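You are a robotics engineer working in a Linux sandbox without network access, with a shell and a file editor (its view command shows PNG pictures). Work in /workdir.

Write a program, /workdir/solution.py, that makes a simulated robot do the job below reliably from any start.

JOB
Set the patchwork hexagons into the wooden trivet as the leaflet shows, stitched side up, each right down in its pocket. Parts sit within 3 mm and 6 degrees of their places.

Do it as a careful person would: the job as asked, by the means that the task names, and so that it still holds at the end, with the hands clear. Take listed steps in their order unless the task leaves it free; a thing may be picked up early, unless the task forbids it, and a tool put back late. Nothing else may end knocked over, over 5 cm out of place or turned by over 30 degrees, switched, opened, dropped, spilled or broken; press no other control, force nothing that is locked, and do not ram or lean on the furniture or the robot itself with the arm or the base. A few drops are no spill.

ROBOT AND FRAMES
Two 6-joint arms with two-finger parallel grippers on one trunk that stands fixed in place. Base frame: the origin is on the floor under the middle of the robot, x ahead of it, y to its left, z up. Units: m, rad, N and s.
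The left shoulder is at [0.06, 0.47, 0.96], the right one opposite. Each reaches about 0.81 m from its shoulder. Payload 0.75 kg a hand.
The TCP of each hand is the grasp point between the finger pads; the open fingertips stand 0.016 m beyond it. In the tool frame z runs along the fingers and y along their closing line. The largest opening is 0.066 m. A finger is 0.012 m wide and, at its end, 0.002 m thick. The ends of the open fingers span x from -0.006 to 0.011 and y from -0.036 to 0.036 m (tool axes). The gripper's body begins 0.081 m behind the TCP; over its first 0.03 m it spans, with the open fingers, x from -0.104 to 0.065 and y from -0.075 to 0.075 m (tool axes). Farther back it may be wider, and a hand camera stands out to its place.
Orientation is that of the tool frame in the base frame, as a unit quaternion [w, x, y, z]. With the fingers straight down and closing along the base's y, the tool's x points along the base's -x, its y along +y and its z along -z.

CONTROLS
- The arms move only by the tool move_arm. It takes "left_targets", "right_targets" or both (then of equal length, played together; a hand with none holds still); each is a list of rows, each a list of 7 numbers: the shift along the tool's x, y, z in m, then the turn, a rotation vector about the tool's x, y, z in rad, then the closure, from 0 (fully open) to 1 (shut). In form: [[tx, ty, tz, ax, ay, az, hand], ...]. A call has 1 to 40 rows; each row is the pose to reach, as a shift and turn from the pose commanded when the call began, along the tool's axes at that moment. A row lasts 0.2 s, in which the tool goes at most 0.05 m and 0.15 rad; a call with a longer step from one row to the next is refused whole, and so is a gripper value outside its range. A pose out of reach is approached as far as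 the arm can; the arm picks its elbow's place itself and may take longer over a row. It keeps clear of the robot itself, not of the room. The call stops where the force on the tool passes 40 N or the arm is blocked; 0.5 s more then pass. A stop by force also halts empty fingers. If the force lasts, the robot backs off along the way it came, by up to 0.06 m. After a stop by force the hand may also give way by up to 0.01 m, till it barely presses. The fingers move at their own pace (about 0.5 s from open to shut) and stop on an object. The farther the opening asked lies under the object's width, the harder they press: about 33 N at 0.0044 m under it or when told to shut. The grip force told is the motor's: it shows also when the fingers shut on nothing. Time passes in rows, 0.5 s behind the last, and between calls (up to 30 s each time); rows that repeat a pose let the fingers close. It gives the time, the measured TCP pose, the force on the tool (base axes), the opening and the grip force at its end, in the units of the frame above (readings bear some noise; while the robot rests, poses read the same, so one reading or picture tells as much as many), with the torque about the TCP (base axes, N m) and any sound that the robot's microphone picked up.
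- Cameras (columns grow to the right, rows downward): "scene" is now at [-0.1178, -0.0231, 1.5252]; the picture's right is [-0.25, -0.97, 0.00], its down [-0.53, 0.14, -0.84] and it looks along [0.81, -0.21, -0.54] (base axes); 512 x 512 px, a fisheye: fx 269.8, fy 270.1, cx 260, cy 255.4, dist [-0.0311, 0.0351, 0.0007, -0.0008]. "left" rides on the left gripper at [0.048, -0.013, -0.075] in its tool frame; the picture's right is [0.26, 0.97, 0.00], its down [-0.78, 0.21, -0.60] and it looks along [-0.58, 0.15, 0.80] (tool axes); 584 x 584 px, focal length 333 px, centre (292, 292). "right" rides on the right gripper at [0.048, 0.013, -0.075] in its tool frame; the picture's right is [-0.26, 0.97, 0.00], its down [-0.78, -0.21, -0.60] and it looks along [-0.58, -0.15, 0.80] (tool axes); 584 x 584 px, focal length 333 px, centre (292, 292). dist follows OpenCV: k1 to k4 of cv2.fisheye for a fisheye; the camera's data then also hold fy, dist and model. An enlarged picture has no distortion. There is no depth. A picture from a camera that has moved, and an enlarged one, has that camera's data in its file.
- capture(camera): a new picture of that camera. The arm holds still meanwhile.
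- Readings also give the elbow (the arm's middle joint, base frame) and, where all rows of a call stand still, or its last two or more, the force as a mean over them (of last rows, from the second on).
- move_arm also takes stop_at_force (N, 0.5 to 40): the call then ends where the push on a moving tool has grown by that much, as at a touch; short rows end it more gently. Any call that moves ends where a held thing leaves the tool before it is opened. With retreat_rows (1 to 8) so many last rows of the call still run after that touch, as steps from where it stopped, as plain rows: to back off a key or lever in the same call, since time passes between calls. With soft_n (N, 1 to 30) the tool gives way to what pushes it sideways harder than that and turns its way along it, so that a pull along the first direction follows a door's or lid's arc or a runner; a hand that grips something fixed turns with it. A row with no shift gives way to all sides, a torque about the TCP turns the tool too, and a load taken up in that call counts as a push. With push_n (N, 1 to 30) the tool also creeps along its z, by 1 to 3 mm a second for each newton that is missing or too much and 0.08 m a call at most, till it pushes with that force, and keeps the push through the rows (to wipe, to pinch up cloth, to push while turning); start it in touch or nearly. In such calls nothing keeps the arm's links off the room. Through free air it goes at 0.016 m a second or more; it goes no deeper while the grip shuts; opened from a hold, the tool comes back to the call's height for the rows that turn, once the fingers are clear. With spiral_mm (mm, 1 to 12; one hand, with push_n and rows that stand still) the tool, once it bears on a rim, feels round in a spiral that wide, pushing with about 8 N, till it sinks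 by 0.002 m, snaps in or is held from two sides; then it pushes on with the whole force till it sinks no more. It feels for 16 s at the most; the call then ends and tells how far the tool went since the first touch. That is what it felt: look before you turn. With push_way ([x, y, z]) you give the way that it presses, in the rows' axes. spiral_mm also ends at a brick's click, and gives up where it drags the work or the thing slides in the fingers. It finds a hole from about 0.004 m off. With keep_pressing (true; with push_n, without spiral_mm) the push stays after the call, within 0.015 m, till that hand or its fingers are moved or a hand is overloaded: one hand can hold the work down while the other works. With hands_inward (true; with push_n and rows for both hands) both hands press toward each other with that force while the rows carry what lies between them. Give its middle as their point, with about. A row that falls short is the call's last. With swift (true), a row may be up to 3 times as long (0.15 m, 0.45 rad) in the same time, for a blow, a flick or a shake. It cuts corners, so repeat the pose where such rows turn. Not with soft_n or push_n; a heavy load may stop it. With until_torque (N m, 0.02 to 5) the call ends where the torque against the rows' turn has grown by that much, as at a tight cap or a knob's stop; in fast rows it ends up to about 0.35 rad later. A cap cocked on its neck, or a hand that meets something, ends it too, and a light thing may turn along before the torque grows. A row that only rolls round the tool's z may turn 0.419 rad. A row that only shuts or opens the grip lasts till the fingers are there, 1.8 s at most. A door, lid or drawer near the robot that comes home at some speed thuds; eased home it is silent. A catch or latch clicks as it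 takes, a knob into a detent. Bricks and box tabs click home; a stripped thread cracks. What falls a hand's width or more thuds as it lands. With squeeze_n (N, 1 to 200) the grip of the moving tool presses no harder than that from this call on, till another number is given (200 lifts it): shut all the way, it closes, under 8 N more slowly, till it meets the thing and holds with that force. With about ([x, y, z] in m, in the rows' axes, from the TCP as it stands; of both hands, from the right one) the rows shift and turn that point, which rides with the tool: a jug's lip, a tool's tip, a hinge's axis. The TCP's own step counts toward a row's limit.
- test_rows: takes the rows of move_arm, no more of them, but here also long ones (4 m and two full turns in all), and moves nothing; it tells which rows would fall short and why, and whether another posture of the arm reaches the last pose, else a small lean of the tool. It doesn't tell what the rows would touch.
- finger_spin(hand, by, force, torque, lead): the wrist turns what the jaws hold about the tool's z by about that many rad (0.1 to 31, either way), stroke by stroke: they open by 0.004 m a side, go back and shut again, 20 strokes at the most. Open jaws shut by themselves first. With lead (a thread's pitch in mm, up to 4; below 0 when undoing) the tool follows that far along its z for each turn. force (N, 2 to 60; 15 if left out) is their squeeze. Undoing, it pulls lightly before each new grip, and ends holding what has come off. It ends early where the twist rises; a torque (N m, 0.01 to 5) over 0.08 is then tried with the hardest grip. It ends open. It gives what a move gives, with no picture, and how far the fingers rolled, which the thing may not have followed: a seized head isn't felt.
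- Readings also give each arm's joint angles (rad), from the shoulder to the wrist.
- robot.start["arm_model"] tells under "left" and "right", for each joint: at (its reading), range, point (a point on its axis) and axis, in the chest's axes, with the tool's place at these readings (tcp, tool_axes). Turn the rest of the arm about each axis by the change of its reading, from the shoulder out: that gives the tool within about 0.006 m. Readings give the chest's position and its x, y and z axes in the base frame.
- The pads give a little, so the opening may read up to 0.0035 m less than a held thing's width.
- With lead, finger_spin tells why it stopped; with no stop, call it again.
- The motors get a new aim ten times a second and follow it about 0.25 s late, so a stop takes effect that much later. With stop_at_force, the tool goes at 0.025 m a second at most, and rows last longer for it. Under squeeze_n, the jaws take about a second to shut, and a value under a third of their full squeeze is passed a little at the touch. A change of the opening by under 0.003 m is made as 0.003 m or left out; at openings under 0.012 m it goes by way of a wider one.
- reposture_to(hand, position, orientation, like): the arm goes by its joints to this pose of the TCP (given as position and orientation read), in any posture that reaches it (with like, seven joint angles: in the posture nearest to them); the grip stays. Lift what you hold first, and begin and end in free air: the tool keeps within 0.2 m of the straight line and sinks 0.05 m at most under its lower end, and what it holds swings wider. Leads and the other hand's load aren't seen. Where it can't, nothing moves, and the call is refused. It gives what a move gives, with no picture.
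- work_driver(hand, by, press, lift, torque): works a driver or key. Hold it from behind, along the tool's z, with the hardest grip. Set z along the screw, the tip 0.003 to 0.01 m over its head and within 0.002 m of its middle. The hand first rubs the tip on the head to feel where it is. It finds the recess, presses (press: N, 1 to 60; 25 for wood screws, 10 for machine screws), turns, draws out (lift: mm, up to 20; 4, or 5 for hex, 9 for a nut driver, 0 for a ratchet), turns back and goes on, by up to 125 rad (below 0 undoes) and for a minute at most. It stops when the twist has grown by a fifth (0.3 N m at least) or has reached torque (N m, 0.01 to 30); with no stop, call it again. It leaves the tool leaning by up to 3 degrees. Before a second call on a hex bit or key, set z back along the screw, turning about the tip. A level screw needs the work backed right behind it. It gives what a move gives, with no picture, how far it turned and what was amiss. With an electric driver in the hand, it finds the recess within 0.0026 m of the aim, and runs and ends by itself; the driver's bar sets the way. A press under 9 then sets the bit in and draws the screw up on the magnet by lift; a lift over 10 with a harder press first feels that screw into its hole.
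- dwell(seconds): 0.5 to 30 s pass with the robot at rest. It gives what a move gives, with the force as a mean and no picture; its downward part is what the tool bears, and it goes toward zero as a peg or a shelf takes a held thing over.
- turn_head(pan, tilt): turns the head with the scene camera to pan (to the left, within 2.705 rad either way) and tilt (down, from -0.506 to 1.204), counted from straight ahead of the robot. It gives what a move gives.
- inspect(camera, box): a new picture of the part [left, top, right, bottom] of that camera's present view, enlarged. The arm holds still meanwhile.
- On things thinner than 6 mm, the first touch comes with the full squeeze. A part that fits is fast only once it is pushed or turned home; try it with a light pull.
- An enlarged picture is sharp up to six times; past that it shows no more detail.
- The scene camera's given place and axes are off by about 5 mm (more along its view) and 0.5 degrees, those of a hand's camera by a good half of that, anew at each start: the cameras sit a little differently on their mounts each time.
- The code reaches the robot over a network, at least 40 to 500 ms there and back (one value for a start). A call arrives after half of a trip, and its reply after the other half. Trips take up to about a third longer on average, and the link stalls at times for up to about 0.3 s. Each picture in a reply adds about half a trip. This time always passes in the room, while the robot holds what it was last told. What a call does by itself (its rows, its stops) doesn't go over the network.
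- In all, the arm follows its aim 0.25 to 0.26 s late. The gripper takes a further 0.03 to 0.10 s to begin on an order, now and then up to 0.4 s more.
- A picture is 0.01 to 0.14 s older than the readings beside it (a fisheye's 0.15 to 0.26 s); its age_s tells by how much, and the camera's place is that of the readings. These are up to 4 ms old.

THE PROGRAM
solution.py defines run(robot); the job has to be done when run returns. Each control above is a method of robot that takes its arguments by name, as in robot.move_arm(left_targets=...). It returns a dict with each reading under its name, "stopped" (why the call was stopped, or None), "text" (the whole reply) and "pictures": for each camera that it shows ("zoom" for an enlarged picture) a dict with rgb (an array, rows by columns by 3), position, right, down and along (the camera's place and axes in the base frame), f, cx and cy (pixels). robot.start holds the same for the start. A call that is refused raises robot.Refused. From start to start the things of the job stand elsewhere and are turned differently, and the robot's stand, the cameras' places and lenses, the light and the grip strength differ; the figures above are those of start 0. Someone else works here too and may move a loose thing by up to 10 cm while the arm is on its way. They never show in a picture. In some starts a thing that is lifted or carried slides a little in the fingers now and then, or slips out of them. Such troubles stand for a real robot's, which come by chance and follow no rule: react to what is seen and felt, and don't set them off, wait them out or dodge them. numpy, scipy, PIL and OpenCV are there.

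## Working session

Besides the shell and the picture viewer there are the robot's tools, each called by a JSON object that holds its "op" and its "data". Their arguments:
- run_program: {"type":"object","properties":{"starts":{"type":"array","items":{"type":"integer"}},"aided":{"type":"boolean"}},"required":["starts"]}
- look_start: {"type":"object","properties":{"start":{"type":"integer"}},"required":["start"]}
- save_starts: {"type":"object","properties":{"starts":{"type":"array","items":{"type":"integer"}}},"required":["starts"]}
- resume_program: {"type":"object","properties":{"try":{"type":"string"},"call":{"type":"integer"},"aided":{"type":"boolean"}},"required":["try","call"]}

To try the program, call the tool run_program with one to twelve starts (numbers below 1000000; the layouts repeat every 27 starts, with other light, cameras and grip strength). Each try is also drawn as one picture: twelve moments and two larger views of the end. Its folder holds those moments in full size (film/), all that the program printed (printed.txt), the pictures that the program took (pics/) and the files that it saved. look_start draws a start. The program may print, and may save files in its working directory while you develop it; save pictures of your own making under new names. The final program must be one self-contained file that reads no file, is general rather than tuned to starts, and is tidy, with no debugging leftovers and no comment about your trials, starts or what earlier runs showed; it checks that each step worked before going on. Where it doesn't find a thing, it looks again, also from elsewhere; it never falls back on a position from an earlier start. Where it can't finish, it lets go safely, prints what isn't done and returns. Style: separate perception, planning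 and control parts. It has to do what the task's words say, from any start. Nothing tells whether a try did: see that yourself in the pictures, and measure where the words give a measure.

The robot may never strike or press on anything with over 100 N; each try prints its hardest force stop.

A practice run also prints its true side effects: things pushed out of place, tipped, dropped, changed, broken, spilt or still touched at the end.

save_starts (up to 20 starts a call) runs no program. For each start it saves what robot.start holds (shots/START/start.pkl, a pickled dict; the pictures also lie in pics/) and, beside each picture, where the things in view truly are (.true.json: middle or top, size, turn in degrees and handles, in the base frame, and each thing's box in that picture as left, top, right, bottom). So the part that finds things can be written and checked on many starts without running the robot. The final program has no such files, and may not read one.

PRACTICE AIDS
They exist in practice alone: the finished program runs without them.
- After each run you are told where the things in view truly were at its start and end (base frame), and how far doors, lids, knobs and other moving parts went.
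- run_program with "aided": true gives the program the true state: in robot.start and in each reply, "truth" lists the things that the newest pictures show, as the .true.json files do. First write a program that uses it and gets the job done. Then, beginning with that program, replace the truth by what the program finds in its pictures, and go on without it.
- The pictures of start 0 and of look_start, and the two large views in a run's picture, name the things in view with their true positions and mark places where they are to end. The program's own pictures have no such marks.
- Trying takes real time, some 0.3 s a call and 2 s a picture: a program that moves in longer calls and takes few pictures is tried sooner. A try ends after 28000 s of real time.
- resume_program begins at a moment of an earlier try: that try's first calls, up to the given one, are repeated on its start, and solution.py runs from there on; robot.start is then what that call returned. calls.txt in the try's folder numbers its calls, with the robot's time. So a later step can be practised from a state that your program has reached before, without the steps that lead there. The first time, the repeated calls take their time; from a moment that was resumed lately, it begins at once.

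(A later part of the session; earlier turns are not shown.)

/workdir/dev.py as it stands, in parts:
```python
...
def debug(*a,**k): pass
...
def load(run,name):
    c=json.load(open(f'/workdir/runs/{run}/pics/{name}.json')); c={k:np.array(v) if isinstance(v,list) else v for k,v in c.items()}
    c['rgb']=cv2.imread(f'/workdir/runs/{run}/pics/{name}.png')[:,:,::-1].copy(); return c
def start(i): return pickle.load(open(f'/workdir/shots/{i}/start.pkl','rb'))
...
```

```bash
cd /workdir && cat src/d_planning.py src/e_control.py
```

```text
# ======================================================================================================
# Planning: the arms' kinematics, grips, and the choice of the next move
# ======================================================================================================

LEANS = np.radians([15, 22, 28, 33, 37, 40, 42, 44])  # of the fingers from the vertical; far pockets need much
WAYS = (-1, 1)                                        # round which the wrist may have rolled
MOST_STRAIN = 4.0
RELAY_COST = 1.5                                      # of setting a hexagon down on the way, to grip it anew
FAILURE_COST = 0.7                                    # of each earlier failure with the hand held the same way
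BODY_EDGE = np.array([0.18, 0.91])                    # x and z of the upper front edge of the robot's own body

# Small turns by which a hand may miss a hexagon's own axes where that eases the arm: entering a pocket, taking.
POCKET_EASES = np.array([[0, 0, 0]] + [[size * np.cos(angle), size * np.sin(angle), yaw] for size in (0.04, 0.08)
                                       for angle in np.arange(8) * np.pi / 4 for yaw in (0, -0.02, 0.02)])
TAKE_EASES = np.array([[0, tilt, yaw] for tilt in (0, -0.05, 0.05, -0.1, 0.1) for yaw in (0, -0.06, 0.06)])


def eased_frames(eases):
    """The turns as poses, and their costs."""
    return np.array([pose(rotation=turn(ease)) for ease in eases]), np.abs(eases) @ [5, 5, 8]


class Chain:
    """An arm's kinematics: waist, shoulder, elbow, and a wrist of three joints that meet in one point.

    Joints that read mirrored on one arm are counted the same way round on both.
    """

    MOVING = [0, 1, 3, 4, 5, 6]

    def __init__(self, start, side):
        model = start["arm_model"][side]
        shoulder, elbow, wrist = (np.array(model["point"][k]) for k in (1, 3, 5))
        self.base = pose(start["chest position"], np.transpose(start["chest axes"])) @ pose(shoulder)
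        self.upper, self.fore, self.hand = np.linalg.norm([elbow - shoulder, wrist - elbow, model["tcp"] - wrist], axis=1)
        self.crook = np.arcsin((elbow - shoulder) @ np.cross(model["axis"][1], UP) / self.upper) - model["at"][1]
        mirror = np.sign(model["axis"][0][2])
        self.signs = np.array([mirror, 1, 1, mirror, 1, mirror])
        self.low, self.high = np.array(model["range"])[self.MOVING].T
        self.low[2] = self.crook + 0.09               # the elbow doesn't straighten any further
        self.sight = np.zeros(6)                      # from the trivet as the head sees it to where this arm finds it
        self.failures = []                            # poses of the tool at which taking or setting has failed

    def tool(self, joints):
        waist, shoulder, elbow, twist, bend, roll = joints
        frame = self.base @ pose(rotation=turn([0, 0, waist]))
        for pitch, length in ((shoulder + self.crook, self.upper), (elbow - self.crook, self.fore)):
            frame = shifted(frame @ pose(rotation=turn([0, pitch, 0])), 0, 0, length)
        wrist = turn([0, 0, twist]) @ turn([0, bend, 0]) @ turn([0, 0, roll])
        return shifted(frame @ pose(rotation=wrist), 0, 0, self.hand)

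    def wrist(self, tools):
        """Bearing, horizontal distance and height of the wrist as seen from the shoulder."""
        x, y, z = np.moveaxis((inverse(self.base) @ tools @ [0, 0, -self.hand, 1])[..., :3], -1, 0)
        return np.array([np.arctan2(y, x), np.hypot(x, y), z])

    def joints(self, tools, way=0):
        """The joints for a pose of the tool, or for an array of poses; beyond reach, those of the stretched arm.

        With a way (1 or -1), the wrist has rolled that way round, if need be by more than half a turn.
        """
        waist, out, up = self.wrist(tools)
        cosine = (out ** 2 + up ** 2 - self.upper ** 2 - self.fore ** 2) / (2 * self.upper * self.fore)
        fold = np.arccos(np.clip(cosine, -1, 1))
        slope = np.arctan2(out, up) - np.arctan2(self.fore * np.sin(fold), self.upper + self.fore * np.cos(fold))
        back = Rotation.from_euler("YZ", -np.c_[np.ravel(slope + fold), np.ravel(waist)]).as_matrix()
        rest = back.reshape(tools.shape[:-2] + (3, 3)) @ self.base[:3, :3].T @ tools[..., :3, :3]
        roll = np.arctan2(rest[..., 2, 1], -rest[..., 2, 0])
        return np.stack([waist, slope - self.crook, fold + self.crook, np.arctan2(rest[..., 1, 2], rest[..., 0, 2]),
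                         np.arccos(np.clip(rest[..., 2, 2], -1, 1)), roll + 2 * np.pi * way * (roll * way < -np.pi / 2)], -1)

    def clearance(self, tools):
        """How far the wrist and the fingers stay from the robot's own body."""
        beyond = np.maximum((tools @ [0, 0, -self.hand, 1])[..., [0, 2]] - BODY_EDGE, 0)
        return np.minimum(np.linalg.norm(beyond, axis=-1), tools[..., 0, 3] - BODY_EDGE[0]) - 0.058

    def strain(self, tools, way=0):
        """A cost that grows from 0 as joints near their ends or stand straight, or the hand leans inward or nears the body."""
        _, shoulder, elbow, twist, bend, roll = np.moveaxis(self.joints(tools, way), -1, 0)
        room = np.array([(self.high[1] + 0.02 - shoulder) / 0.08, (elbow - self.low[2] - 0.03) / 0.35,
                         (self.high[3] - abs(twist)) / 0.6, (bend - 0.12) / 0.4, (self.high[4] - bend) / 0.3,
                         (self.high[5] - abs(roll)) / 0.25, (abs(roll) - 0.6) / 0.8, self.clearance(tools) / 0.04])
        return (np.maximum(1 - room, 0) ** 2 + 12 * np.maximum(0.3 - room, 0)).sum(0)

    def doubt(self, tools):
        """The cost of the failures that this arm has had at poses like these."""
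        gaps = np.linalg.norm(tools[..., None, :, :] - np.reshape(self.failures, (-1, 4, 4)), axis=-2)
        return FAILURE_COST * (gaps < [0.35, 0.35, 0.35, 0.03]).all(-1).sum(-1)

    def eased(self, frame, hold, way, eases):
        """A hexagon's frame, turned a little if holding it so would strain the arm."""
        turns, costs = eased_frames(eases)
        return frame @ turns[np.argmin(self.strain(frame @ turns @ hold, way) + costs)]

    def rows(self, first, last):
        """Poses of the tool on the straight way of the joints from first to last, each within a row of the one before."""
        for count in itertools.count(1):
            tools = [self.tool(joints) for joints in np.linspace(first, last, count + 1)]
            steps = np.reshape([difference(*pair) for pair in zip(tools[1:], tools)], (count, 2, 3))
            if (np.linalg.norm(steps, axis=2) < [0.045, 0.135]).all():
                return tools[1:]

    def sweep(self, start, end):
        """Poses from start to end, round the waist, as a function of the share. What is held level stays level."""
        first, last = self.wrist(start), self.wrist(end)
        twist = turn_vector(turn(UP * (first[0] - last[0])) @ end[:3, :3] @ start[:3, :3].T)

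        def between(share):
            waist, out, up = first + share * (last - first)
            axes = turn(UP * (waist - first[0])) @ turn(share * twist) @ start[:3, :3]
            wrist = carry(self.base, [out * np.cos(waist), out * np.sin(waist), up])
            return shifted(pose(wrist, axes), 0, 0, self.hand)
        return between


def grip(lean, depth=GRIP_DEPTH):
    """The tool's pose in the frame of the hexagon that it holds by two flats, leaning toward the hexagon's y.

    The fingertips' heels lie by depth under the top. A strong lean is for reach, so they stop short of the middle.
    """
    sine, cosine = np.sin(lean), np.cos(lean)
    axes = np.array([[0, 1, 0], [cosine, 0, sine], [sine, 0, -cosine]])
    return pose([0, -0.001 - 0.005 * ramp(lean, 0.55, 0.75), -depth] - axes @ FINGER_HEEL, axes)


def crowding(tools, opening, pieces, trivet):
    """For an array of tool poses, a cost that grows from 0 as the hand nears these hexagons, the trivet or the table."""
    lengths = np.array([0.0, 0.008, 0.016, 0.03])[:, None]
    finger = np.vstack([FINGER_TOE + [0, FINGER_TIP, 0] + lengths * FINGER_BACK, FINGER_HEEL + lengths * FINGER_BELLY])
    body = np.array([[x, y, z] for x, z in ((-0.0966, -0.0853), (-0.1064, -0.1062), (-0.07, -0.1)) for y in (0, 0.021)])
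    half = np.vstack([finger + [0, opening / 2, 0], body])
    own, bulky = np.vstack([half, half * [1, -1, 1]]), np.tile(np.arange(len(half)) >= len(finger), 2)
    points = own @ np.swapaxes(tools[..., :3, :3], -1, -2) + tools[..., None, :3, 3]
    local = carry(inverse(trivet), points)
    gaps = np.minimum(points[..., 2] - np.where(bulky, BOARD_Z, TABLE_Z - 0.004),
                      np.maximum(np.hypot(local[..., 0], local[..., 1]) - TRIVET_RADIUS, local[..., 2]))
    for piece in pieces:
        local = carry(inverse(piece), points)
        gaps = np.minimum(gaps, np.maximum((local @ FLATS.T).max(-1) - PIECE_WIDTH / 2, local[..., 2]))
    gaps = (gaps - 0.006 * bulky).min(-1)
    return 0.6 * ramp(gaps, 0.005, 0.0) + 400 * np.maximum(-gaps, 0)


class Holds:
    """The best ways to hold a hexagon at one pose, for each arm, way round of its wrist, and grip.

    costs has these three axes; frame() gives the hexagon's frame that goes with an entry.
    """

    def __init__(self, chains, grips, frame, opening, others, trivet, eases=np.zeros((1, 3))):
        turns, turn_costs = eased_frames(eases)
        self.frames = np.array([spun(frame, sixths) for sixths in range(6)])
        tools = (self.frames[:, None] @ turns)[:, :, None] @ grips
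        near = [other for other in others if distance(other, frame) < 0.2]
        extra = crowding(tools[:, :1], opening, near, trivet) + turn_costs[:, None]
        costs = []
        for chain in chains.values():
            seen = nudged(frame, chain.sight * (distance(frame, trivet) < 0.2)) @ inverse(frame) @ tools
            way = np.sign(chain.joints(seen)[..., 5])
            strain = np.maximum(chain.strain(seen), chain.strain(pose(UP * 0.04) @ seen, way) - 0.5)
            cost = np.where(strain < MOST_STRAIN, strain + extra + chain.doubt(seen[:, :1]), np.inf)
            costs.append([np.where(way == each, cost, np.inf).min(1) for each in WAYS])
        self.costs, self.choices = np.min(costs, axis=2), np.argmin(costs, axis=2)

    def frame(self, entry):
        return self.frames[self.choices[entry]]


class Move:
    """One hand takes a hexagon and sets it down: in a pocket or, with pocket None, on a free spot.

    hold is the tool's pose in the hexagon's frame, and source and goal are spun so that it applies to both.
    """

    def __init__(self, cost, side, way, hold, piece, source, goal, pocket):
        self.cost, self.side, self.way, self.hold, self.piece = cost, side, way, hold, piece
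        self.source, self.goal, self.pocket = source, goal, pocket


class Planner:
    def __init__(self, chains):
        self.chains, self.sides = chains, list(chains)
        self.grips = np.array([grip(lean) for lean in LEANS])
        self.lean_costs = ((LEANS - np.radians(30)) / np.radians(20)) ** 2

    def next_move(self, world, pieces, pockets):
        """The best move toward getting one of these hexagons into one of these pockets, or None."""
        takes = []
        for piece in pieces:
            holds = Holds(self.chains, self.grips, piece.pose, FULL_OPENING, world.obstacles(piece), world.trivet, TAKE_EASES)
            takes.append((piece, holds.costs + self.lean_costs, holds.frame))
        return self.best_move(world, takes, self.grips, pockets)

    def onward_move(self, world, move, pockets):
        """The best way on for the hexagon of a move, which the hand already holds."""
        costs = np.full((len(self.sides), len(WAYS), 1), np.inf)
        costs[self.sides.index(move.side), WAYS.index(move.way)] = 0
        return self.best_move(world, [(move.piece, costs, lambda entry: move.source)], move.hold[None], pockets)

    def best_move(self, world, takes, grips, pockets):
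        def moves_to(holds, pocket, further=0.0):
            for piece, costs, source in takes:
                total = costs + holds.costs + further
                entry = np.unravel_index(total.argmin(), total.shape)
                yield Move(total[entry], self.sides[entry[0]], WAYS[entry[1]], grips[entry[2]],
                           piece, source(entry), holds.frame(entry), pocket)

        def pocket_holds(pocket, grips):
            goal = raised(seat(world.trivet, pocket), 0.004)
            return Holds(self.chains, grips, goal, PIECE_WIDTH, others, world.trivet, POCKET_EASES)

        others = world.obstacles(*(take[0] for take in takes))
        moves = [move for pocket in pockets for move in moves_to(pocket_holds(pocket, grips), pocket)]
        if min(move.cost for move in moves) > RELAY_COST:
            sets = np.min([pocket_holds(pocket, self.grips).costs for pocket in pockets], axis=0) + self.lean_costs
            for spot, yaw in itertools.product(world.spots, np.radians([0, 15, 30, 45])):
                relay = (level_pose(*spot, yaw), FULL_OPENING, world.obstacles(), world.trivet)
                again = Holds(self.chains, self.grips, *relay)
                holds = again if grips is self.grips else Holds(self.chains, grips, *relay)
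                moves += moves_to(holds, None, RELAY_COST + min((again.costs + sets).min(), 10 + again.costs.min()))
        return min((move for move in moves if move.cost < np.inf), key=lambda move: move.cost, default=None)


# ======================================================================================================
# Control: the arms and the head
# ======================================================================================================

class Arm:
    """Moves one arm to poses as its readings count them, making up for the sag and friction of its joints."""

    def __init__(self, robot, side):
        self.robot, self.side, self.chain = robot, side, Chain(robot.start, side)
        self.closure, self.parked = 0.0, False
        self.bias = np.zeros((2, 6))                  # the lag that the model misses, going back and going forth
        self.read(robot.start)
        self.aim = self.tool
        self.camera = HandCamera(robot.start["pictures"][side], self.tool)

    def read(self, reply):
        self.tool = self.chain.tool(np.array(reply[self.side + "_joint angles"])[Chain.MOVING] * self.chain.signs)
        self.opening = reply[self.side + "_opening"]

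    def lag(self, joints, way):
        """By how much the joints come to rest beyond their aims after moving that way (-1, 0 or 1 each)."""
        load = 0.056 * self.chain.wrist(self.chain.tool(joints))[1] - 0.005
        sag = np.array([0, load, 0.010, 0, 0.002, 0])
        friction = np.array([0.005, 0.6 * load, 0.008, 0.003, 0.0035, 0.003])
        return sag - way * friction + ((1 - way) * self.bias[0] + (1 + way) * self.bias[1]) / 2

    def aims_for(self, joints, way=np.zeros(6)):
        """The aims that bring the joints there, coming that way; with no way, the aims under which they stay there."""
        return np.clip(joints - self.lag(joints, way), self.chain.low + 0.003, self.chain.high - 0.003)

    def holds_piece(self):
        return self.closure > 0.9 and PIECE_WIDTH - 0.006 < self.opening < PIECE_WIDTH + 0.004

    def send(self, aims, opening=None):
        """Run through these joint aims, one in 0.2 s, and change the opening with the last two.

        Returns whether the arm went the whole way.
        """
        steps, joints = [], self.chain.joints(self.aim)
        for number, ahead in enumerate(aims):
            if opening is not None and number >= len(aims) - 2:
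                self.closure = float(1 - opening / FULL_OPENING)
            steps += [(aim, self.closure) for aim in self.chain.rows(joints, ahead)]
            joints = ahead
        for first in range(0, len(steps), 40):
            batch = steps[first:first + 40]
            rows = [difference(inverse(self.aim) @ aim, pose()).tolist() + [closure] for aim, closure in batch]
            reply = self.robot.move_arm(**{self.side + "_targets": rows}, squeeze_n=SQUEEZE)
            self.read(reply)
            if reply["stopped"] or any("out of reach" in key for key in reply):
                debug("STOP", text=reply["text"][:400].replace("\n", " "), stopped=reply["stopped"])
                self.read(self.robot.dwell(seconds=1))    # fingers that have lost their hexagon take time to shut
                self.aim = self.tool
                return False
            self.aim = batch[-1][0]
        return True

    def follow(self, path, opening=None, touching=False):
        """Lead the tool through these poses and slacken, or it would creep on. In free air, learn the joints' lag."""
        joints, way, aims = self.chain.joints(self.tool), np.zeros(6), []
        debug("pre0", _d=joints)
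        for ahead in np.unwrap(self.chain.joints(np.array([self.tool, *path])), axis=0)[1:]:
            moving = np.abs(ahead - joints) > 0.0005
            joints, way = np.where(moving, ahead, joints), np.where(moving, np.sign(ahead - joints), way)
            aims.append(self.aims_for(joints, way))
        debug("pre", _d=dict(aim=aims[-1], want=joints, way=way, bias=self.bias.copy(), touching=touching))
        arrived = self.send(aims + [aims[-1], self.aims_for(joints)], opening)
        debug("move", side=self.side[0], n=len(aims), err=show6(difference(self.tool, path[-1])), o=self.opening, _d=dict(q=self.chain.joints(self.tool), tool=self.tool, want=path[-1]))
        if arrived and not touching:
            misses = np.clip(self.chain.joints(self.tool) - joints, -0.006, 0.006)
            for joint in np.flatnonzero(way * np.isclose(aims[-1], joints - self.lag(joints, way))):
                self.bias[int(way[joint] > 0), joint] += 0.4 * misses[joint]
        return arrived

    def go(self, *targets, opening=None, touching=False):
        """Lead the tool through these poses, slowing down toward each."""
        path, start = [], self.tool
        for target in targets:
            step = difference(target, start)
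            count = int(1.5 * max(np.linalg.norm(step[:3]) / 0.03, np.linalg.norm(step[3:]) / 0.11)) + 1
            count += target is targets[-1] and not touching
            between = self.chain.sweep(start, target)
            path += [between(np.sin(np.pi / 2 * (k + 1) / count)) for k in range(count)]
            start = target
        return self.follow(path, opening, touching)

    def truly_toward(self, target):
        """The readings that bring the tool to a pose seen from here: the arm moves level, however it reads its hand."""
        return pose(self.tool[:3, 3] + turn(-self.chain.sight[3:]) @ (target - self.tool)[:3, 3], target[:3, :3])

    def set_fingers(self, opening):
        """Take any load off the arm, so that it doesn't spring, and then move the fingers."""
        self.send([self.aims_for(self.chain.joints(self.tool))] * 3, opening)
        debug("shut" if opening == 0 else "open", o=self.opening)

    def lay_down(self, start):
        """Go down from this pose in small steps till the held hexagon rests on something, and let go."""
        for depth in np.arange(0.005, 0.12, 0.006):
            if not self.go(raised(start, -depth), touching=True) or self.tool[2, 3] > start[2, 3] - depth + 0.0035:
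                break
        self.set_fingers(FULL_OPENING)

    def swing(self, target, way=0):
        """Go by the joints to a pose in free air, with the wrist rolled that way round."""
        joints = self.aims_for(self.chain.joints(target, way))
        aim, like = self.chain.tool(joints), np.zeros(7)
        like[Chain.MOVING] = joints * self.chain.signs
        self.parked = False
        try:
            reply = self.robot.reposture_to(hand=self.side, position=aim[:3, 3].tolist(), like=like.tolist(),
                                            orientation=np.roll(Rotation.from_matrix(aim[:3, :3]).as_quat(), 1).tolist())
        except self.robot.Refused:                    # a wide swing strays too far from the straight line
            debug("REFUSED")
            self.send([joints])
            return
        self.read(reply)
        debug("swing", side=self.side[0], stop=reply["stopped"], t=reply["t"])
        self.aim = self.tool if reply["stopped"] else aim

    def look(self):
        """A picture from the hand, and a function that tells which points the fingers hide in it."""
        data = self.robot.capture(camera=self.side)["pictures"][self.side]
        picture, hidden, self.tool = self.camera.picture(data, self.tool, self.opening)
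        return picture, hidden

    def park(self):
        """Draw the hand back to the side, out of the head camera's view of the table."""
        outward = np.sign(self.chain.base[1, 3])
        self.swing(pose(self.chain.base[:3, 3] + [0.22, 0.12 * outward, 0.04], turn(UP * 0.5 * outward) @ np.diag([-1, 1, -1])))
        self.parked = True


class Head:
    def __init__(self, robot):
        self.robot, self.cast = robot, ColourCast()
        self.bearing = self.view = None

    def turn_to(self, pan, tilt):
        if (pan, tilt) != self.bearing:
            self.robot.turn_head(pan=pan, tilt=tilt)
            self.bearing, self.view = (pan, tilt), self.robot.capture(camera="scene")["pictures"]["scene"]

    def look(self, point, half_width):
        """An enlarged picture around a point, showing about half_width to either side of it."""
        view = self.view
        x, y, z = np.array([view["right"], view["down"], view["along"]]) @ (np.asarray(point) - view["position"])
        middle = np.array([view["cx"], view["cy"]]) + view["f"] * np.arctan2(np.hypot(x, y), z) * unit(np.array([x, y]))
        half = view["f"] * np.arctan2(half_width, np.linalg.norm([x, y, z]))
        box = np.clip(np.r_[middle - half, middle + half], 0, len(view["rgb"]))
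        picture = Picture(self.robot.inspect(camera="scene", box=[int(edge) for edge in box])["pictures"]["zoom"])
        picture.balance(self.cast.gains(picture))
        return picture
```

```bash
cd /workdir && cat src/f_job.py; cat build.py mkres.py devhead.py x_drop3.py
```

```text
# ======================================================================================================
# The job
# ======================================================================================================

MOST_MOVES = 60
HOVER, STANDOFF, ENTRY = 0.036, 0.0115, 0.002         # heights of a held hexagon over its seat
TABLE_MIDDLE = np.array([0.52, 0.03, BOARD_Z])


def miss_of(piece, goal):
    """How a hexagon lies off its goal: the step in the goal's axes."""
    return difference(inverse(spun_like(goal, piece)) @ piece, pose())


def sits(fit, goal, tolerance):
    miss = miss_of(fit.pose, goal)
    return fit.score > 0.12 and np.linalg.norm(miss[:2]) < tolerance and abs(miss[5]) < 0.07


class Job:
    def __init__(self, robot):
        self.robot = robot
        self.arms = {side: Arm(robot, side) for side in ("left", "right")}
        self.head = Head(robot)
        self.planner = Planner({side: arm.chain for side, arm in self.arms.items()})
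        self.filled = []                              # pockets whose hexagons have been seen to sit
        self.pressed = []                             # a pocket for each time that its hexagon was pressed down
        self.may_press = True                         # where pressing hasn't helped, gripping anew comes next
        self.misses = []                              # places where a hand's camera found no hexagon after all
        self.world = None

    def run(self):
        for _ in range(MOST_MOVES):
            try:
                self.clear_hands()
                move = self.plan()
                if move is None:
                    break
                self.carry_out(move)
            except self.robot.Refused as refusal:
                print("The robot refused a call:", refusal)
        self.clear_hands()
        left = [COLOUR_OF[pocket] for pocket in COLOUR_OF if pocket not in self.filled]
        print("Not done. Hexagons not set: " + ", ".join(left) if left else "Done: all hexagons sit in their pockets.")

    def step(self):
        """The colour of the leaflet's present step, and its empty pockets."""
        colour = next(COLOUR_OF[pocket] for pocket in COLOUR_OF if pocket not in self.filled)
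        return colour, [pocket for pocket in COLOUR_OF if COLOUR_OF[pocket] == colour and pocket not in self.filled]

    def carry_out(self, move):
        move = self.approach(move)
        if move is not None:
            self.may_press = True
            if self.take(move):
                self.deliver(move)
            else:
                self.note_failure(move, move.source)

    def note_failure(self, move, frame):
        """Make the planner prefer another grip or arm for a hexagon at this pose."""
        debug("FAILURE", side=move.side, at=frame[:3, 3])
        self.arms[move.side].chain.failures.append(frame @ move.hold)

    def clear_hands(self):
        for arm in self.arms.values():
            if arm.holds_piece():
                arm.lay_down(arm.tool)
            if not arm.parked:
                if arm.tool[2, 3] < TRIVET_Z + 0.045 or arm.closure > 0:
                    arm.go(raised(arm.tool, 0.04), opening=FULL_OPENING, touching=True)
                arm.park()

    # -- Looking from afar -----------------------------------------------------------------------------

    def views(self):
        """Pictures of the table: the usual one, then closer ones from elsewhere."""
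        for pan, aside, half_width in ((0.07, 0, 0.56), (0.4, 0.2, 0.4), (-0.3, -0.2, 0.4), (0.07, 0, 0.8)):
            self.head.turn_to(pan, 0.8)
            yield self.head.look(TABLE_MIDDLE + [0, aside, 0], half_width)

    def survey(self, picture):
        fit = find_trivet(picture, self.filled, self.world and self.world.trivet)
        if fit.score < 0.2:
            return False
        self.world = World(picture, fit.pose, self.filled, self.misses)
        uncovered = all(arm.parked for arm in self.arms.values()) and not any(map(self.world.on_trivet, self.world.pieces))
        if self.filled and uncovered and not self.check_pattern(fit.pose):
            self.world = World(picture, fit.pose, self.filled, self.misses)
        debug("survey", tv=fit.pose[:2, 3], yaw=np.degrees(yaw_of(fit.pose)).round(1), q=fit.score, p=" ".join(f"{p.colour[0]}{p.score:.2f}{'' if p.level else '~'}" for p in self.world.pieces), spots=len(self.world.spots), _d=[(p.colour, p.pose, p.level) for p in self.world.pieces])
        return True

    def plan(self):
        """The next move; None if the pattern is complete, or if no view shows a way on."""
        for picture in self.views():
            if self.survey(picture):
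                if len(self.filled) == len(COLOUR_OF):
                    break
                colour, pockets = self.step()
                pieces = [piece for piece in self.world.pieces if piece.colour == colour]
                pieces = [piece for piece in pieces if self.world.on_trivet(piece)] or pieces
                move = self.planner.next_move(self.world, pieces, pockets) if pieces else None
                if move is not None:
                    return move
        return None

    def check_pattern(self, place):
        """Look closely from the head whether all hexagons still sit. Where one doesn't, its pocket counts as empty again."""
        picture = self.head.look(place[:3, 3], 0.17)
        trivet = fit_model(picture, trivet_model(picture, self.filled), place, [0.02] * 3 + [0.01, 0.01, 0.1], 0.006).pose
        fits = {pocket: fit_seated(picture, trivet, pocket, self.filled) for pocket in self.filled}
        debug("check", worst=max(distance(fit.pose, seat(trivet, pocket)) for pocket, fit in fits.items()) * 1e3, low=min(fit.score for fit in fits.values()), _d={p: (miss_of(f.pose, seat(trivet, p)), f.score) for p, f in fits.items()})
        self.filled = [pocket for pocket, fit in fits.items()
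                       if sits(fit, seat(trivet, pocket), 0.0016 + 0.0005 * self.pressed.count(pocket))]
        debug("UNSEAT" if len(fits) > len(self.filled) else "pre0", pockets=[p for p in fits if p not in self.filled])
        return len(self.filled) == len(fits)

    # -- Looking from close by -------------------------------------------------------------------------

    def find_trivet_by(self, arm, view, piece):
        """The trivet as the arm finds it in this view, in which the hexagon at piece may cover some of it."""
        picture, hidden = view
        fit = seek_trivet(picture, self.filled, nudged(self.world.trivet, arm.chain.sight),
                          lambda points: hidden(points) | behind_pieces(points, picture.eye, [piece], 0.001))
        if fit is None:
            debug("NOTRIVET")
            return None
        arm.chain.sight = difference(fit.pose, self.world.trivet)
        return fit.pose

    def find_piece_by(self, arm, piece, guess):
        """A look at a loose hexagon: the view, and the hexagon's pose as the arm finds it or None."""
        view = picture, hidden = arm.look()
        if self.world.on_trivet(piece):
            self.find_trivet_by(arm, view, guess)
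        seats = seats_of(nudged(self.world.trivet, arm.chain.sight), self.filled)
        fit = seek_piece(picture, piece.colour, guess, hidden, seats, piece.level and distance(guess, piece.pose) < 0.03)
        if fit is None:
            debug("NOPIECE")
            return view, None
        debug("piece", d=show6(difference(spun_like(fit.pose, guess), guess)), sc=fit.score, st=fit.share("stitch"), _d=(picture.pose, fit.pose, piece.colour))
        return view, spun_like(fit.pose, guess)

    def look_at_held(self, arm, move):
        """Measure the hold anew. Returns the view and the hexagon's pose."""
        view = picture, _ = arm.look()
        guess = arm.tool @ inverse(move.hold)
        fit = fit_piece(picture, move.piece.colour, guess, 0.004)
        if fit.score < 0.4:
            fit = max(fit, fit_piece(picture, move.piece.colour, guess, 0.012), key=lambda fit: fit.score)
        piece = spun_like(fit.pose, guess)
        move.hold = inverse(piece) @ arm.tool
        debug("held", slip=show6(difference(inverse(guess) @ piece, pose())), sc=fit.score, st=fit.share("stitch"), heel=(carry(move.hold, FINGER_HEEL) * 1e3).round(1), _d=(picture.pose, piece, move.piece.colour))
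        return view, piece

    def confirm(self, arm, pocket, near):
        """Draw the open hand up from a pocket at about this pose, and count it as filled if its hexagon is seen to sit."""
        arm.go(raised(arm.tool, 0.02), raised(arm.tool, 0.04), opening=FULL_OPENING, touching=True)
        view = picture, hidden = arm.look()
        trivet = self.find_trivet_by(arm, view, near)
        if trivet is not None:
            goal = seat(trivet, pocket)
            level, free = (fit_seated(picture, trivet, pocket, self.filled, hidden, free) for free in (False, True))
            down = sits(level, goal, 0.002) and miss_of(free.pose, goal)[2] < 0.0027
            debug("SEATED" if down else "ASKEW", pocket=pocket, miss=show6(miss_of(level.pose, goal)), sc=level.score, free=show6(miss_of(free.pose, goal)), _d=(picture.pose, level.pose, COLOUR_OF[pocket], trivet, list(self.filled)))
            if down:
                self.filled.append(pocket)

    # -- Taking ----------------------------------------------------------------------------------------

    def approach(self, move):
        """Bring a hand over the hexagon and look. One that isn't lying level is planned anew from that look.

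        Returns the move with its source as the arm finds it, or None if there is nothing to take.
        """
        piece = move.piece
        for again in (True, True, False):
            arm = self.arms[move.side]
            debug("PLAN", side=move.side, lean=np.degrees(np.arccos(-move.hold[2, 2])), pocket=move.pocket, cost=move.cost, at=move.source[:3, 3], col=piece.colour)
            guess = pose(arm.chain.sight[:3]) @ move.source
            arm.swing(raised(arm.chain.eased(guess, move.hold, move.way, TAKE_EASES) @ move.hold, 0.055), move.way)
            view, source = self.find_piece_by(arm, piece, guess)
            if source is None:
                self.misses.append(piece.pose)
                self.note_failure(move, guess)
                return None
            trivet = self.find_trivet_by(arm, view, source) if self.world.on_trivet(piece) else None
            if trivet is not None and self.press_if_nearly_in(arm, move, source, trivet):
                return None
            if again and not piece.level:
                piece.pose = nudged(source, -arm.chain.sight)
                if trivet is None:
                    piece.pose[2, 3] = move.source[2, 3]
                better = self.planner.next_move(self.world, [piece], self.step()[1])
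                if better is None:
                    return None
                if (better.side, better.way) != (move.side, move.way) or abs(yaw_of(inverse(better.source) @ source)) > SIXTH / 2:
                    arm.park()
                    move = better
                    continue
                move = better
            move.source = source
            return move

    def take(self, move):
        """Grip the hexagon, anew while the fingers sit too high or too low on it, and lift it."""
        arm, planned = self.arms[move.side], move.hold
        if not self.close_in(arm, move):
            return False
        for again in (True, True, False):
            if not self.straddle(arm, move, planned):
                return False
            arm.set_fingers(0)
            if not arm.holds_piece():
                arm.set_fingers(FULL_OPENING)
                return False
            move.hold = inverse(move.source) @ arm.tool
            _, move.source = self.look_at_held(arm, move)
            _, along, depth = carry(move.hold, FINGER_HEEL) - carry(planned, FINGER_HEEL)
            if not again or abs(depth) < 0.002 and abs(along) < 0.0035 or self.world.on_trivet(move.piece):
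                break
            debug("REGRIP")
            arm.set_fingers(FULL_OPENING)
            arm.go(raised(arm.tool, 0.012), touching=True)
        rise = max(TRIVET_Z + PIECE_HEIGHT - POCKET_DEPTH + HOVER - move.piece.pose[2, 3], HOVER)
        arm.go(raised(arm.tool, rise), touching=True)
        return arm.holds_piece()

    def close_in(self, arm, move):
        """Bring the open fingers just over the hexagon, looking till it is where they expect it."""
        for _ in range(3):
            aim = arm.chain.eased(move.source, move.hold, move.way, TAKE_EASES)
            if not arm.go(shifted(aim, 0, 0, 0.03) @ move.hold, shifted(aim, 0, 0, 0.017) @ move.hold):
                return False
            _, source = self.find_piece_by(arm, move.piece, move.source)
            if source is None:
                return False
            change, move.source = difference(source, move.source), source
            if np.linalg.norm(change[:3]) < 0.009 and np.linalg.norm(change[3:]) < 0.15:
                return True
        return False

    def straddle(self, arm, move, hold):
        """Line the open fingers up over the hexagon and lower them beside it. False if they land on something."""
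        aim = arm.chain.eased(move.source, hold, move.way, TAKE_EASES)

        def offset():
            return carry(inverse(aim), carry(arm.tool, FINGER_HEEL)) - carry(hold, FINGER_HEEL)
        for _ in range(3):
            if abs(offset()[0]) < 0.003:
                break
            arm.go(shifted(aim, 0, 0, 0.013) @ hold)
        if abs(offset()[0]) > 0.005 or not (arm.go(shifted(aim, 0, 0, 0.005) @ hold) and arm.go(aim @ hold)):
            return False
        debug("straddle", off=(offset() * 1e3).round(1))
        return offset()[2] < 0.0045 or self.world.on_trivet(move.piece)

    # -- Setting ---------------------------------------------------------------------------------------

    def deliver(self, move):
        """Set the held hexagon where the move says. Where that can't be done, look from afar and think again."""
        arm = self.arms[move.side]
        lifted = arm.tool
        for _ in range(3):
            place = self.set_down if move.pocket is None else self.insert
            if place(arm, move) or not arm.holds_piece():
                return
            self.note_failure(move, move.goal)
            arm.go(raised(arm.tool, 0.03), raised(lifted, 0.01), touching=True)
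            if not arm.holds_piece():
                return
            any(map(self.survey, self.views()))
            better = self.planner.onward_move(self.world, move, self.step()[1])
            if better is None:
                break
            move = better
        arm.lay_down(raised(move.source @ move.hold, 0.012))

    def set_down(self, arm, move):
        """Lay the held hexagon on the board, to be gripped anew. Returns whether it was let go."""
        if not arm.go(raised(nudged(move.goal, arm.chain.sight) @ move.hold, 0.05)) or not arm.holds_piece():
            return False
        self.find_trivet_by(arm, *self.look_at_held(arm, move))
        target = arm.truly_toward(nudged(move.goal, arm.chain.sight) @ move.hold)
        if not arm.go(raised(target, 0.025), raised(target, 0.008)):
            return False
        arm.lay_down(target)
        return True

    def insert(self, arm, move):
        """Steer the held hexagon into its pocket by the hand's camera and let go. Returns whether it was let go."""
        goal = spun_like(seat(nudged(self.world.trivet, arm.chain.sight), move.pocket), move.goal)
        arm.go(raised(arm.chain.eased(goal, move.hold, move.way, POCKET_EASES) @ move.hold, HOVER))
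        rubs = 0
        for _ in range(14):
            if not arm.holds_piece():
                return False
            view, piece = self.look_at_held(arm, move)
            trivet = self.find_trivet_by(arm, view, piece)
            if trivet is None:
                return False
            goal = spun_like(seat(trivet, move.pocket), piece)
            miss = miss_of(piece, goal)
            debug("set", miss=show6(miss), sight=show6(arm.chain.sight), _d=(view[0].pose, piece, move.piece.colour, trivet, list(self.filled)))
            aside, height = np.linalg.norm(miss[:2]), miss[2]
            if aside < 0.002 and height < 0.005 or rubs > 3 and aside < 0.003 and height < 0.009:
                arm.set_fingers(RELEASE_OPENING)
                self.confirm(arm, move.pocket, goal)
                return True
            tilted = inverse(goal) @ arm.chain.eased(goal, move.hold, move.way, POCKET_EASES)

            def tool_at(x, y, z):
                return arm.truly_toward(shifted(goal, x, y, z) @ tilted @ move.hold)
            if height > 0.018 or aside > 0.005:
                clear = max(min(height, 0.03), 0.024)
                arm.go(tool_at(*miss[:2], max(height, clear)), tool_at(0, 0, clear), tool_at(0, 0, STANDOFF))
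            elif aside > 0.003 or np.linalg.norm(difference(piece, goal @ tilted)[3:]) > 0.07:
                arm.go(tool_at(*miss[:2], max(height, STANDOFF)), tool_at(0, 0, STANDOFF))
            else:
                radius = 0.0015 + 0.0008 * min(rubs, 3)
                circle = [tool_at(radius * np.cos(angle), radius * np.sin(angle), ENTRY) for angle in np.arange(7) * SIXTH + rubs]
                descent = [tool_at(0, 0, z) for z in (0.01, 0.009, 0.006, ENTRY)]
                arm.follow(descent + circle + descent[-1:], touching=True)
                rubs += 1
        return False

    def press_if_nearly_in(self, arm, move, piece, trivet):
        """Draw a hexagon that lies nearly in its pocket home with the fingertips. Returns whether that was tried.

        One that has an edge on the rim is drawn downhill, lightly at first, or it would stick there.
        """
        pocket = min(self.step()[1], key=lambda pocket: distance(seat(trivet, pocket), piece))
        goal = spun_like(seat(trivet, pocket), piece)
        miss = miss_of(piece, goal)
        if not self.may_press or np.linalg.norm(miss[:2]) > 0.006 or miss[2] > 0.009 or np.linalg.norm(miss[3:]) > 0.25:
            return False
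        debug("PRESS", pocket=pocket, miss=show6(miss))
        self.pressed.append(pocket)
        self.may_press = False
        touch = pose(-carry(move.hold, FINGER_HEEL)) @ move.hold
        touch = inverse(goal) @ arm.chain.eased(goal, touch, move.way, TAKE_EASES) @ touch

        def tool_at(place, z, yaw=0.0):
            return arm.truly_toward(goal @ level_pose(*place, z, yaw) @ touch)
        top, downhill = max(miss[2], 0), 0.035 * np.array([miss[4], -miss[3]]) - 0.5 * miss[:2]
        down = [tool_at(miss[:2] - downhill / 2, top + z, miss[5]) for z in (0.014, 0.007, 0.002, -0.003)]
        draw = [tool_at(downhill * share, top - 0.004) for share in (0, 0.5, 1, 1)]
        circle = [tool_at(downhill / 2 + 0.005 * np.array([np.cos(angle), np.sin(angle)]), -0.002) for angle in np.arange(10) * 0.7]
        press = [tool_at(downhill * share, -0.007) for share in (1, 1, 0)]
        arm.go(down[0], opening=PRESS_OPENING)
        arm.follow(down[1:] + draw + circle + press, touching=True)
        self.confirm(arm, pocket, goal)
        return True


def run(robot):
    Job(robot).run()
import glob,re,sys
final='final' in sys.argv
job=[a for a in sys.argv[1:] if a.endswith('.py')]
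files=sorted(glob.glob('/workdir/src/[a-e]_*.py'))+(job or sorted(glob.glob('/workdir/src/[f-z]_*.py')))
s=''.join(open(f).read() for f in files)
if final: s=re.sub(r'(?m)^ *debug\(.*\n','',s)
else: s+='\n\n'+open('/workdir/devhead.py').read()
compile(s,'solution.py','exec'); open('/workdir/solution.py','w').write(s); print(len(s.splitlines()),'lines')
# python mkres.py "filled list" [extra code file] : dev build for resume_program
import sys,subprocess,pickle
subprocess.run(['python','build.py'])
S=pickle.load(open('shots/0/start.pkl','rb'))
s=open('solution.py').read()
s+=f'''
_J=Job.__init__
def _init(self, robot):
    print(sorted(robot.start))
    st=dict(robot.start); st.setdefault("arm_model", {S["arm_model"]!r})
    st["pictures"]={{s:robot.capture(camera=s)["pictures"][s] for s in ("left","right")}}
    robot.start=st
    _J(self, robot); self.filled={sys.argv[1]}
Job.__init__=_init
'''
for f in sys.argv[2:]: s+=open(f).read()
open('solution.py','w').write(s)
import pickle, time
np.set_printoptions(suppress=True, linewidth=200, precision=3)
DEBUG, SHOTS, T0, COST = [], [0], time.time(), {}
def show6(d): return f"[{d[0]*1e3:5.1f} {d[1]*1e3:5.1f} {d[2]*1e3:5.1f} |{np.degrees(d[3]):5.1f} {np.degrees(d[4]):5.1f} {np.degrees(d[5]):5.1f}]"
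def debug(tag, **items):
    DEBUG.append((SHOTS[0], tag, items))
    if tag[:3] != "pre": print(f"#{SHOTS[0]} {tag}", *(f"{k}={round(float(v), 4) if isinstance(v, float) else v}" for k, v in items.items() if k[0] != "_"))
class Spy:
    def __init__(self, robot): self._r, self.start, self.Refused, self.calls, self.truth = robot, robot.start, robot.Refused, 0, robot.start.get("truth")
    def __getattr__(self, name):
        def call(**kw):
            t0 = time.time(); reply = getattr(self._r, name)(**kw); self.calls += 1; COST.setdefault(name, []).append(time.time() - t0)
            SHOTS[0] += len(reply.get("pictures") or {})
            for k in reply:
                if "sound" in k or "left the" in k: debug("SOUND", what=f"{k} {reply[k]}", call=self.calls)
            DEBUG.append((SHOTS[0], "call", dict(name=name, kw=kw, n=self.calls, reply={k: v for k, v in reply.items() if k != "pictures"})))
            return reply
        return call
_run = run
def run(robot):
    try:
        _run(Spy(robot))
    finally:
        pickle.dump(DEBUG, open("debug.pkl", "wb"))
        print({k: (len(v), round(sum(v))) for k, v in COST.items()})
        print("real", round(time.time() - T0), "cpu", round(time.process_time()), "pictures", SHOTS[0])
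    print("\n" * 3000)
MOST_MOVES=22
_RNG=[]; _ins=Job.insert
def _insert(self,arm,move):
    if not _RNG: _RNG.append(np.random.default_rng(int(time.time())))
    rng=_RNG[0]; last=[t for _,t,_ in DEBUG if t in("DROP","SEATED")]
    if not last or last[-1]!="DROP" or rng.random()<0.4 and last.count("DROP")<11:
        tv=nudged(self.world.trivet,arm.chain.sight)
        goal=spun_like(seat(tv,move.pocket),move.goal)
        way=unit((move.source-tv)[:2,3]+rng.normal(0,0.03,2)); r=rng.uniform(0.122,0.142)
        goal[:2,3]=tv[:2,3]+way*r
        arm.go(raised(goal@move.hold,HOVER)); arm.set_fingers(0.056); arm.set_fingers(0); debug("DROP",r=r,at=arm.tool[:3,3]); return False
    return _ins(self,arm,move)
Job.insert=_insert
```

```bash
cd /workdir && cp -r src src_v4 && cat dev.py d5.py ev.sh lg.sh && ls runs/013_start47 runs/023_start47 && python - <<'E'
import pickle,glob,numpy as np
S=pickle.load(open('shots/0/start.pkl','rb'))
print(np.array(S['arm_model']['left']['range']))
rows={}
for f in sorted(glob.glob('runs/01[3-9]_*/debug.pkl')+glob.glob('runs/02*/debug.pkl')):
    D=pickle.load(open(f,'rb'))
    for n,t,i in D:
        if t in('piece','held'):
            rows.setdefault((t,i['_d'][2]),[]).append((i['sc'],i['st'],f.split('/')[1],n))
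for k,v in sorted(rows.items()):
    a=np.array([x[:2] for x in v]); print(k,len(v),'st pct',np.percentile(a[:,1],[0,1,5,25,50]).round(2),'sc',np.percentile(a[:,0],[0,1,5,25,50]).round(2))
    if k[1]!='pink': print('   ',[(round(x[0],2),round(x[1],2),x[2],x[3]) for x in v if x[1]<0.45])
E
```

```text
import glob, json, pickle, sys, time
def debug(*a,**k): pass
for _f in sorted(glob.glob('/workdir/src/[a-y]_*.py')): exec(compile(open(_f).read(),_f,'exec'))
np.set_printoptions(suppress=True,linewidth=200,precision=4)
def load(run,name):
    c=json.load(open(f'/workdir/runs/{run}/pics/{name}.json')); c={k:np.array(v) if isinstance(v,list) else v for k,v in c.items()}
    c['rgb']=cv2.imread(f'/workdir/runs/{run}/pics/{name}.png')[:,:,::-1].copy(); return c
def start(i): return pickle.load(open(f'/workdir/shots/{i}/start.pkl','rb'))
def truth(i):
    th={}
    for c in ['scene','left','right']:
        for t in json.load(open(f'/workdir/shots/{i}/pics/000_{c}.true.json'))['things']: th[(t['name'],tuple(t['centre']))]=t
    return list(th.values())
def draw(pic,lines,k=1,im=None,col=(0,255,0)):
    if im is None: im=cv2.resize(pic.raw[:,:,::-1].astype(np.uint8),None,fx=k,fy=k,interpolation=cv2.INTER_CUBIC)
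    for l in lines:
        for u in pic.project(l[0]): cv2.circle(im,tuple((((u+0.5)*k-0.5)*16).round().astype(int)),14,col if l[3]!='stitch' else (255,0,255),-1,cv2.LINE_AA,4)
    return im
def tool_of(rep,side):
    q=rep[side+'_orientation']; return pose(rep[side+'_position'],Rotation.from_quat(np.roll(q,-1)).as_matrix())
def show6(d): return f"[{d[0]*1e3:5.1f} {d[1]*1e3:5.1f} {d[2]*1e3:5.1f} |{np.degrees(d[3]):5.1f} {np.degrees(d[4]):5.1f} {np.degrees(d[5]):5.1f}]"
class Run:
    def __init__(s,name):
        s.name=name; s.D=pickle.load(open(f'/workdir/runs/{name}/debug.pkl','rb'))
        s.files=[f.split('/')[-1][:-4] for f in sorted(glob.glob(f'/workdir/runs/{name}/pics/*.png'),key=lambda f:int(f.split('/')[-1].split('_')[0])) if not f.split('/')[-1].startswith('000')]
        s.casts={}
    def pic(s,n,frame=None):
        p=Picture(load(s.name,s.files[n-1]))
        if frame is not None: p.pose=frame
        cam=s.files[n-1].split('_')[1]
        if cam not in s.casts:
            s.casts[cam]=ColourCast()
            for f in [f for f in s.files if f.endswith(cam)][:3]: s.casts[cam].gains(Picture(load(s.name,f)))
        p.balance(s.casts[cam].gains(p)); return p
    def find(s,*tags): return [(n,t,d) for n,t,d in s.D if t in tags]
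def sheet(ims,cols,size,path='/workdir/my/a.png'):
    ims=[cv2.resize(i,(size,size),interpolation=cv2.INTER_AREA) for i in ims]
    while len(ims)%cols: ims.append(ims[0]*0)
    cv2.imwrite(path,np.vstack([np.hstack(ims[k:k+cols]) for k in range(0,len(ims),cols)]))
from dev import *
ims=[]
for a in sys.argv[1:]:
    run,k=a.split(':'); R=Run('011_start'+run if '_' not in run else run); k=int(k)
    rec=[d for n,t,d in R.D if n==k and t in('piece','held','set','SEATED','ASKEW') and '_d' in d]
    if rec:
        d=rec[-1]['_d']; pic=R.pic(k,d[0]); im=draw(pic,piece_lines(pic,d[1],d[2]),2,col=(255,255,0))
    else: im=draw(R.pic(k),[],2)
    cv2.putText(im,a,(10,50),0,2,(0,0,255),3); ims.append(im)
sheet(ims,min(len(ims),2 if len(ims)<5 else 3 if len(ims)<10 else 4),700 if len(ims)<5 else 500 if len(ims)<10 else 400)
#!/bin/bash
grep -h "^#[0-9]* \(STOP\|FAILURE\|ASKEW\|PRESS\|NOP\|NOT\|REGRIP\|UNSEAT\|REFUSED\|DROP\|FLIP\|TOPPLE\|ODD\)\|^Done\|^Not done\|^The robot\|Error" runs/$1/printed.txt | sed 's/  */ /g' | cut -c1-${W:-120}
#!/bin/bash
# lg.sh RUN from to [exclude-pattern]
grep -v '^$' /workdir/runs/$1/printed.txt | awk -v a=$2 -v b=$3 '/^#/{n=substr($1,2)+0; if(n>=a&&n<=b) print}' | grep -v "${4:-tfit\|mount\| open }" | sed 's/  */ /g; s/side=//; s/miss=//; s/ stop=None//' | cut -c1-${W:-150}
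runs/013_start47:
calls.txt
debug.pkl
film.png
printed.txt
solution.py

runs/023_start47:
calls.txt
debug.pkl
film
film.png
pics
printed.txt
solution.py
[[-3.05433  3.05433]
 [-1.81514  1.22173]
 [ 0.       0.     ]
 [ 0.03491  3.10669]
 [-3.05433  3.05433]
 [-1.8326   2.19911]
 [-3.05433  3.05433]]
('held', 'blue') 271 st pct [0.92 0.93 0.95 0.97 0.97] sc [0.7  0.74 0.76 0.81 0.84]
    []
('held', 'green') 294 st pct [0.   0.   0.8  0.84 0.86] sc [0.43 0.44 0.63 0.68 0.71]
    [(np.float64(0.47), np.float64(0.0), '023_start47', 130), (np.float64(0.43), np.float64(0.0), '023_start47', 131), (np.float64(0.44), np.float64(0.0), '023_start47', 143), (np.float64(0.47), np.float64(0.0), '023_start47', 144), (np.float64(0.44), np.float64(0.0), '023_start47', 145), (np.float64(0.43), np.float64(0.0), '023_start47', 146)]
('held', 'pink') 136 st pct [0.2  0.35 0.58 0.74 0.81] sc [0.53 0.55 0.62 0.71 0.75]
('held', 'red') 163 st pct [0.89 0.89 0.92 0.96 0.97] sc [0.65 0.69 0.73 0.79 0.83]
    []
('held', 'yellow') 132 st pct [0.89 0.91 0.94 0.97 0.97] sc [0.67 0.7  0.73 0.8  0.85]
    []
('piece', 'blue') 233 st pct [0.3  0.56 0.95 0.98 0.99] sc [0.53 0.67 0.83 0.87 0.89]
    [(np.float64(0.66), np.float64(0.3), '018_start32', 77), (np.float64(0.67), np.float64(0.43), '019_start47', 135), (np.float64(0.53), np.float64(0.32), '023_start47', 11)]
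('piece', 'green') 182 st pct [0.   0.   0.03 0.79 0.82] sc [0.53 0.55 0.6  0.7  0.74]
    [(np.float64(0.62), np.float64(0.41), '023_start47', 117), (np.float64(0.56), np.float64(0.0), '023_start47', 127), (np.float64(0.6), np.float64(0.0), '023_start47', 128), (np.float64(0.58), np.float64(0.0), '023_start47', 129), (np.float64(0.58), np.float64(0.0), '023_start47', 134), (np.float64(0.56), np.float64(0.0), '023_start47', 135), (np.float64(0.59), np.float64(0.0), '023_start47', 136), (np.float64(0.59), np.float64(0.0), '023_start47', 137), (np.float64(0.57), np.float64(0.01), '023_start47', 140), (np.float64(0.54), np.float64(0.0), '023_start47', 141), (np.float64(0.53), np.float64(0.01), '023_start47', 142)]
('piece', 'pink') 66 st pct [0.18 0.18 0.23 0.42 0.61] sc [0.52 0.53 0.65 0.7  0.75]
('piece', 'red') 95 st pct [0.59 0.84 0.88 0.93 0.96] sc [0.75 0.77 0.79 0.85 0.88]
    []
('piece', 'yellow') 69 st pct [0.86 0.86 0.89 0.94 0.97] sc [0.5  0.55 0.81 0.87 0.91]
    []
```

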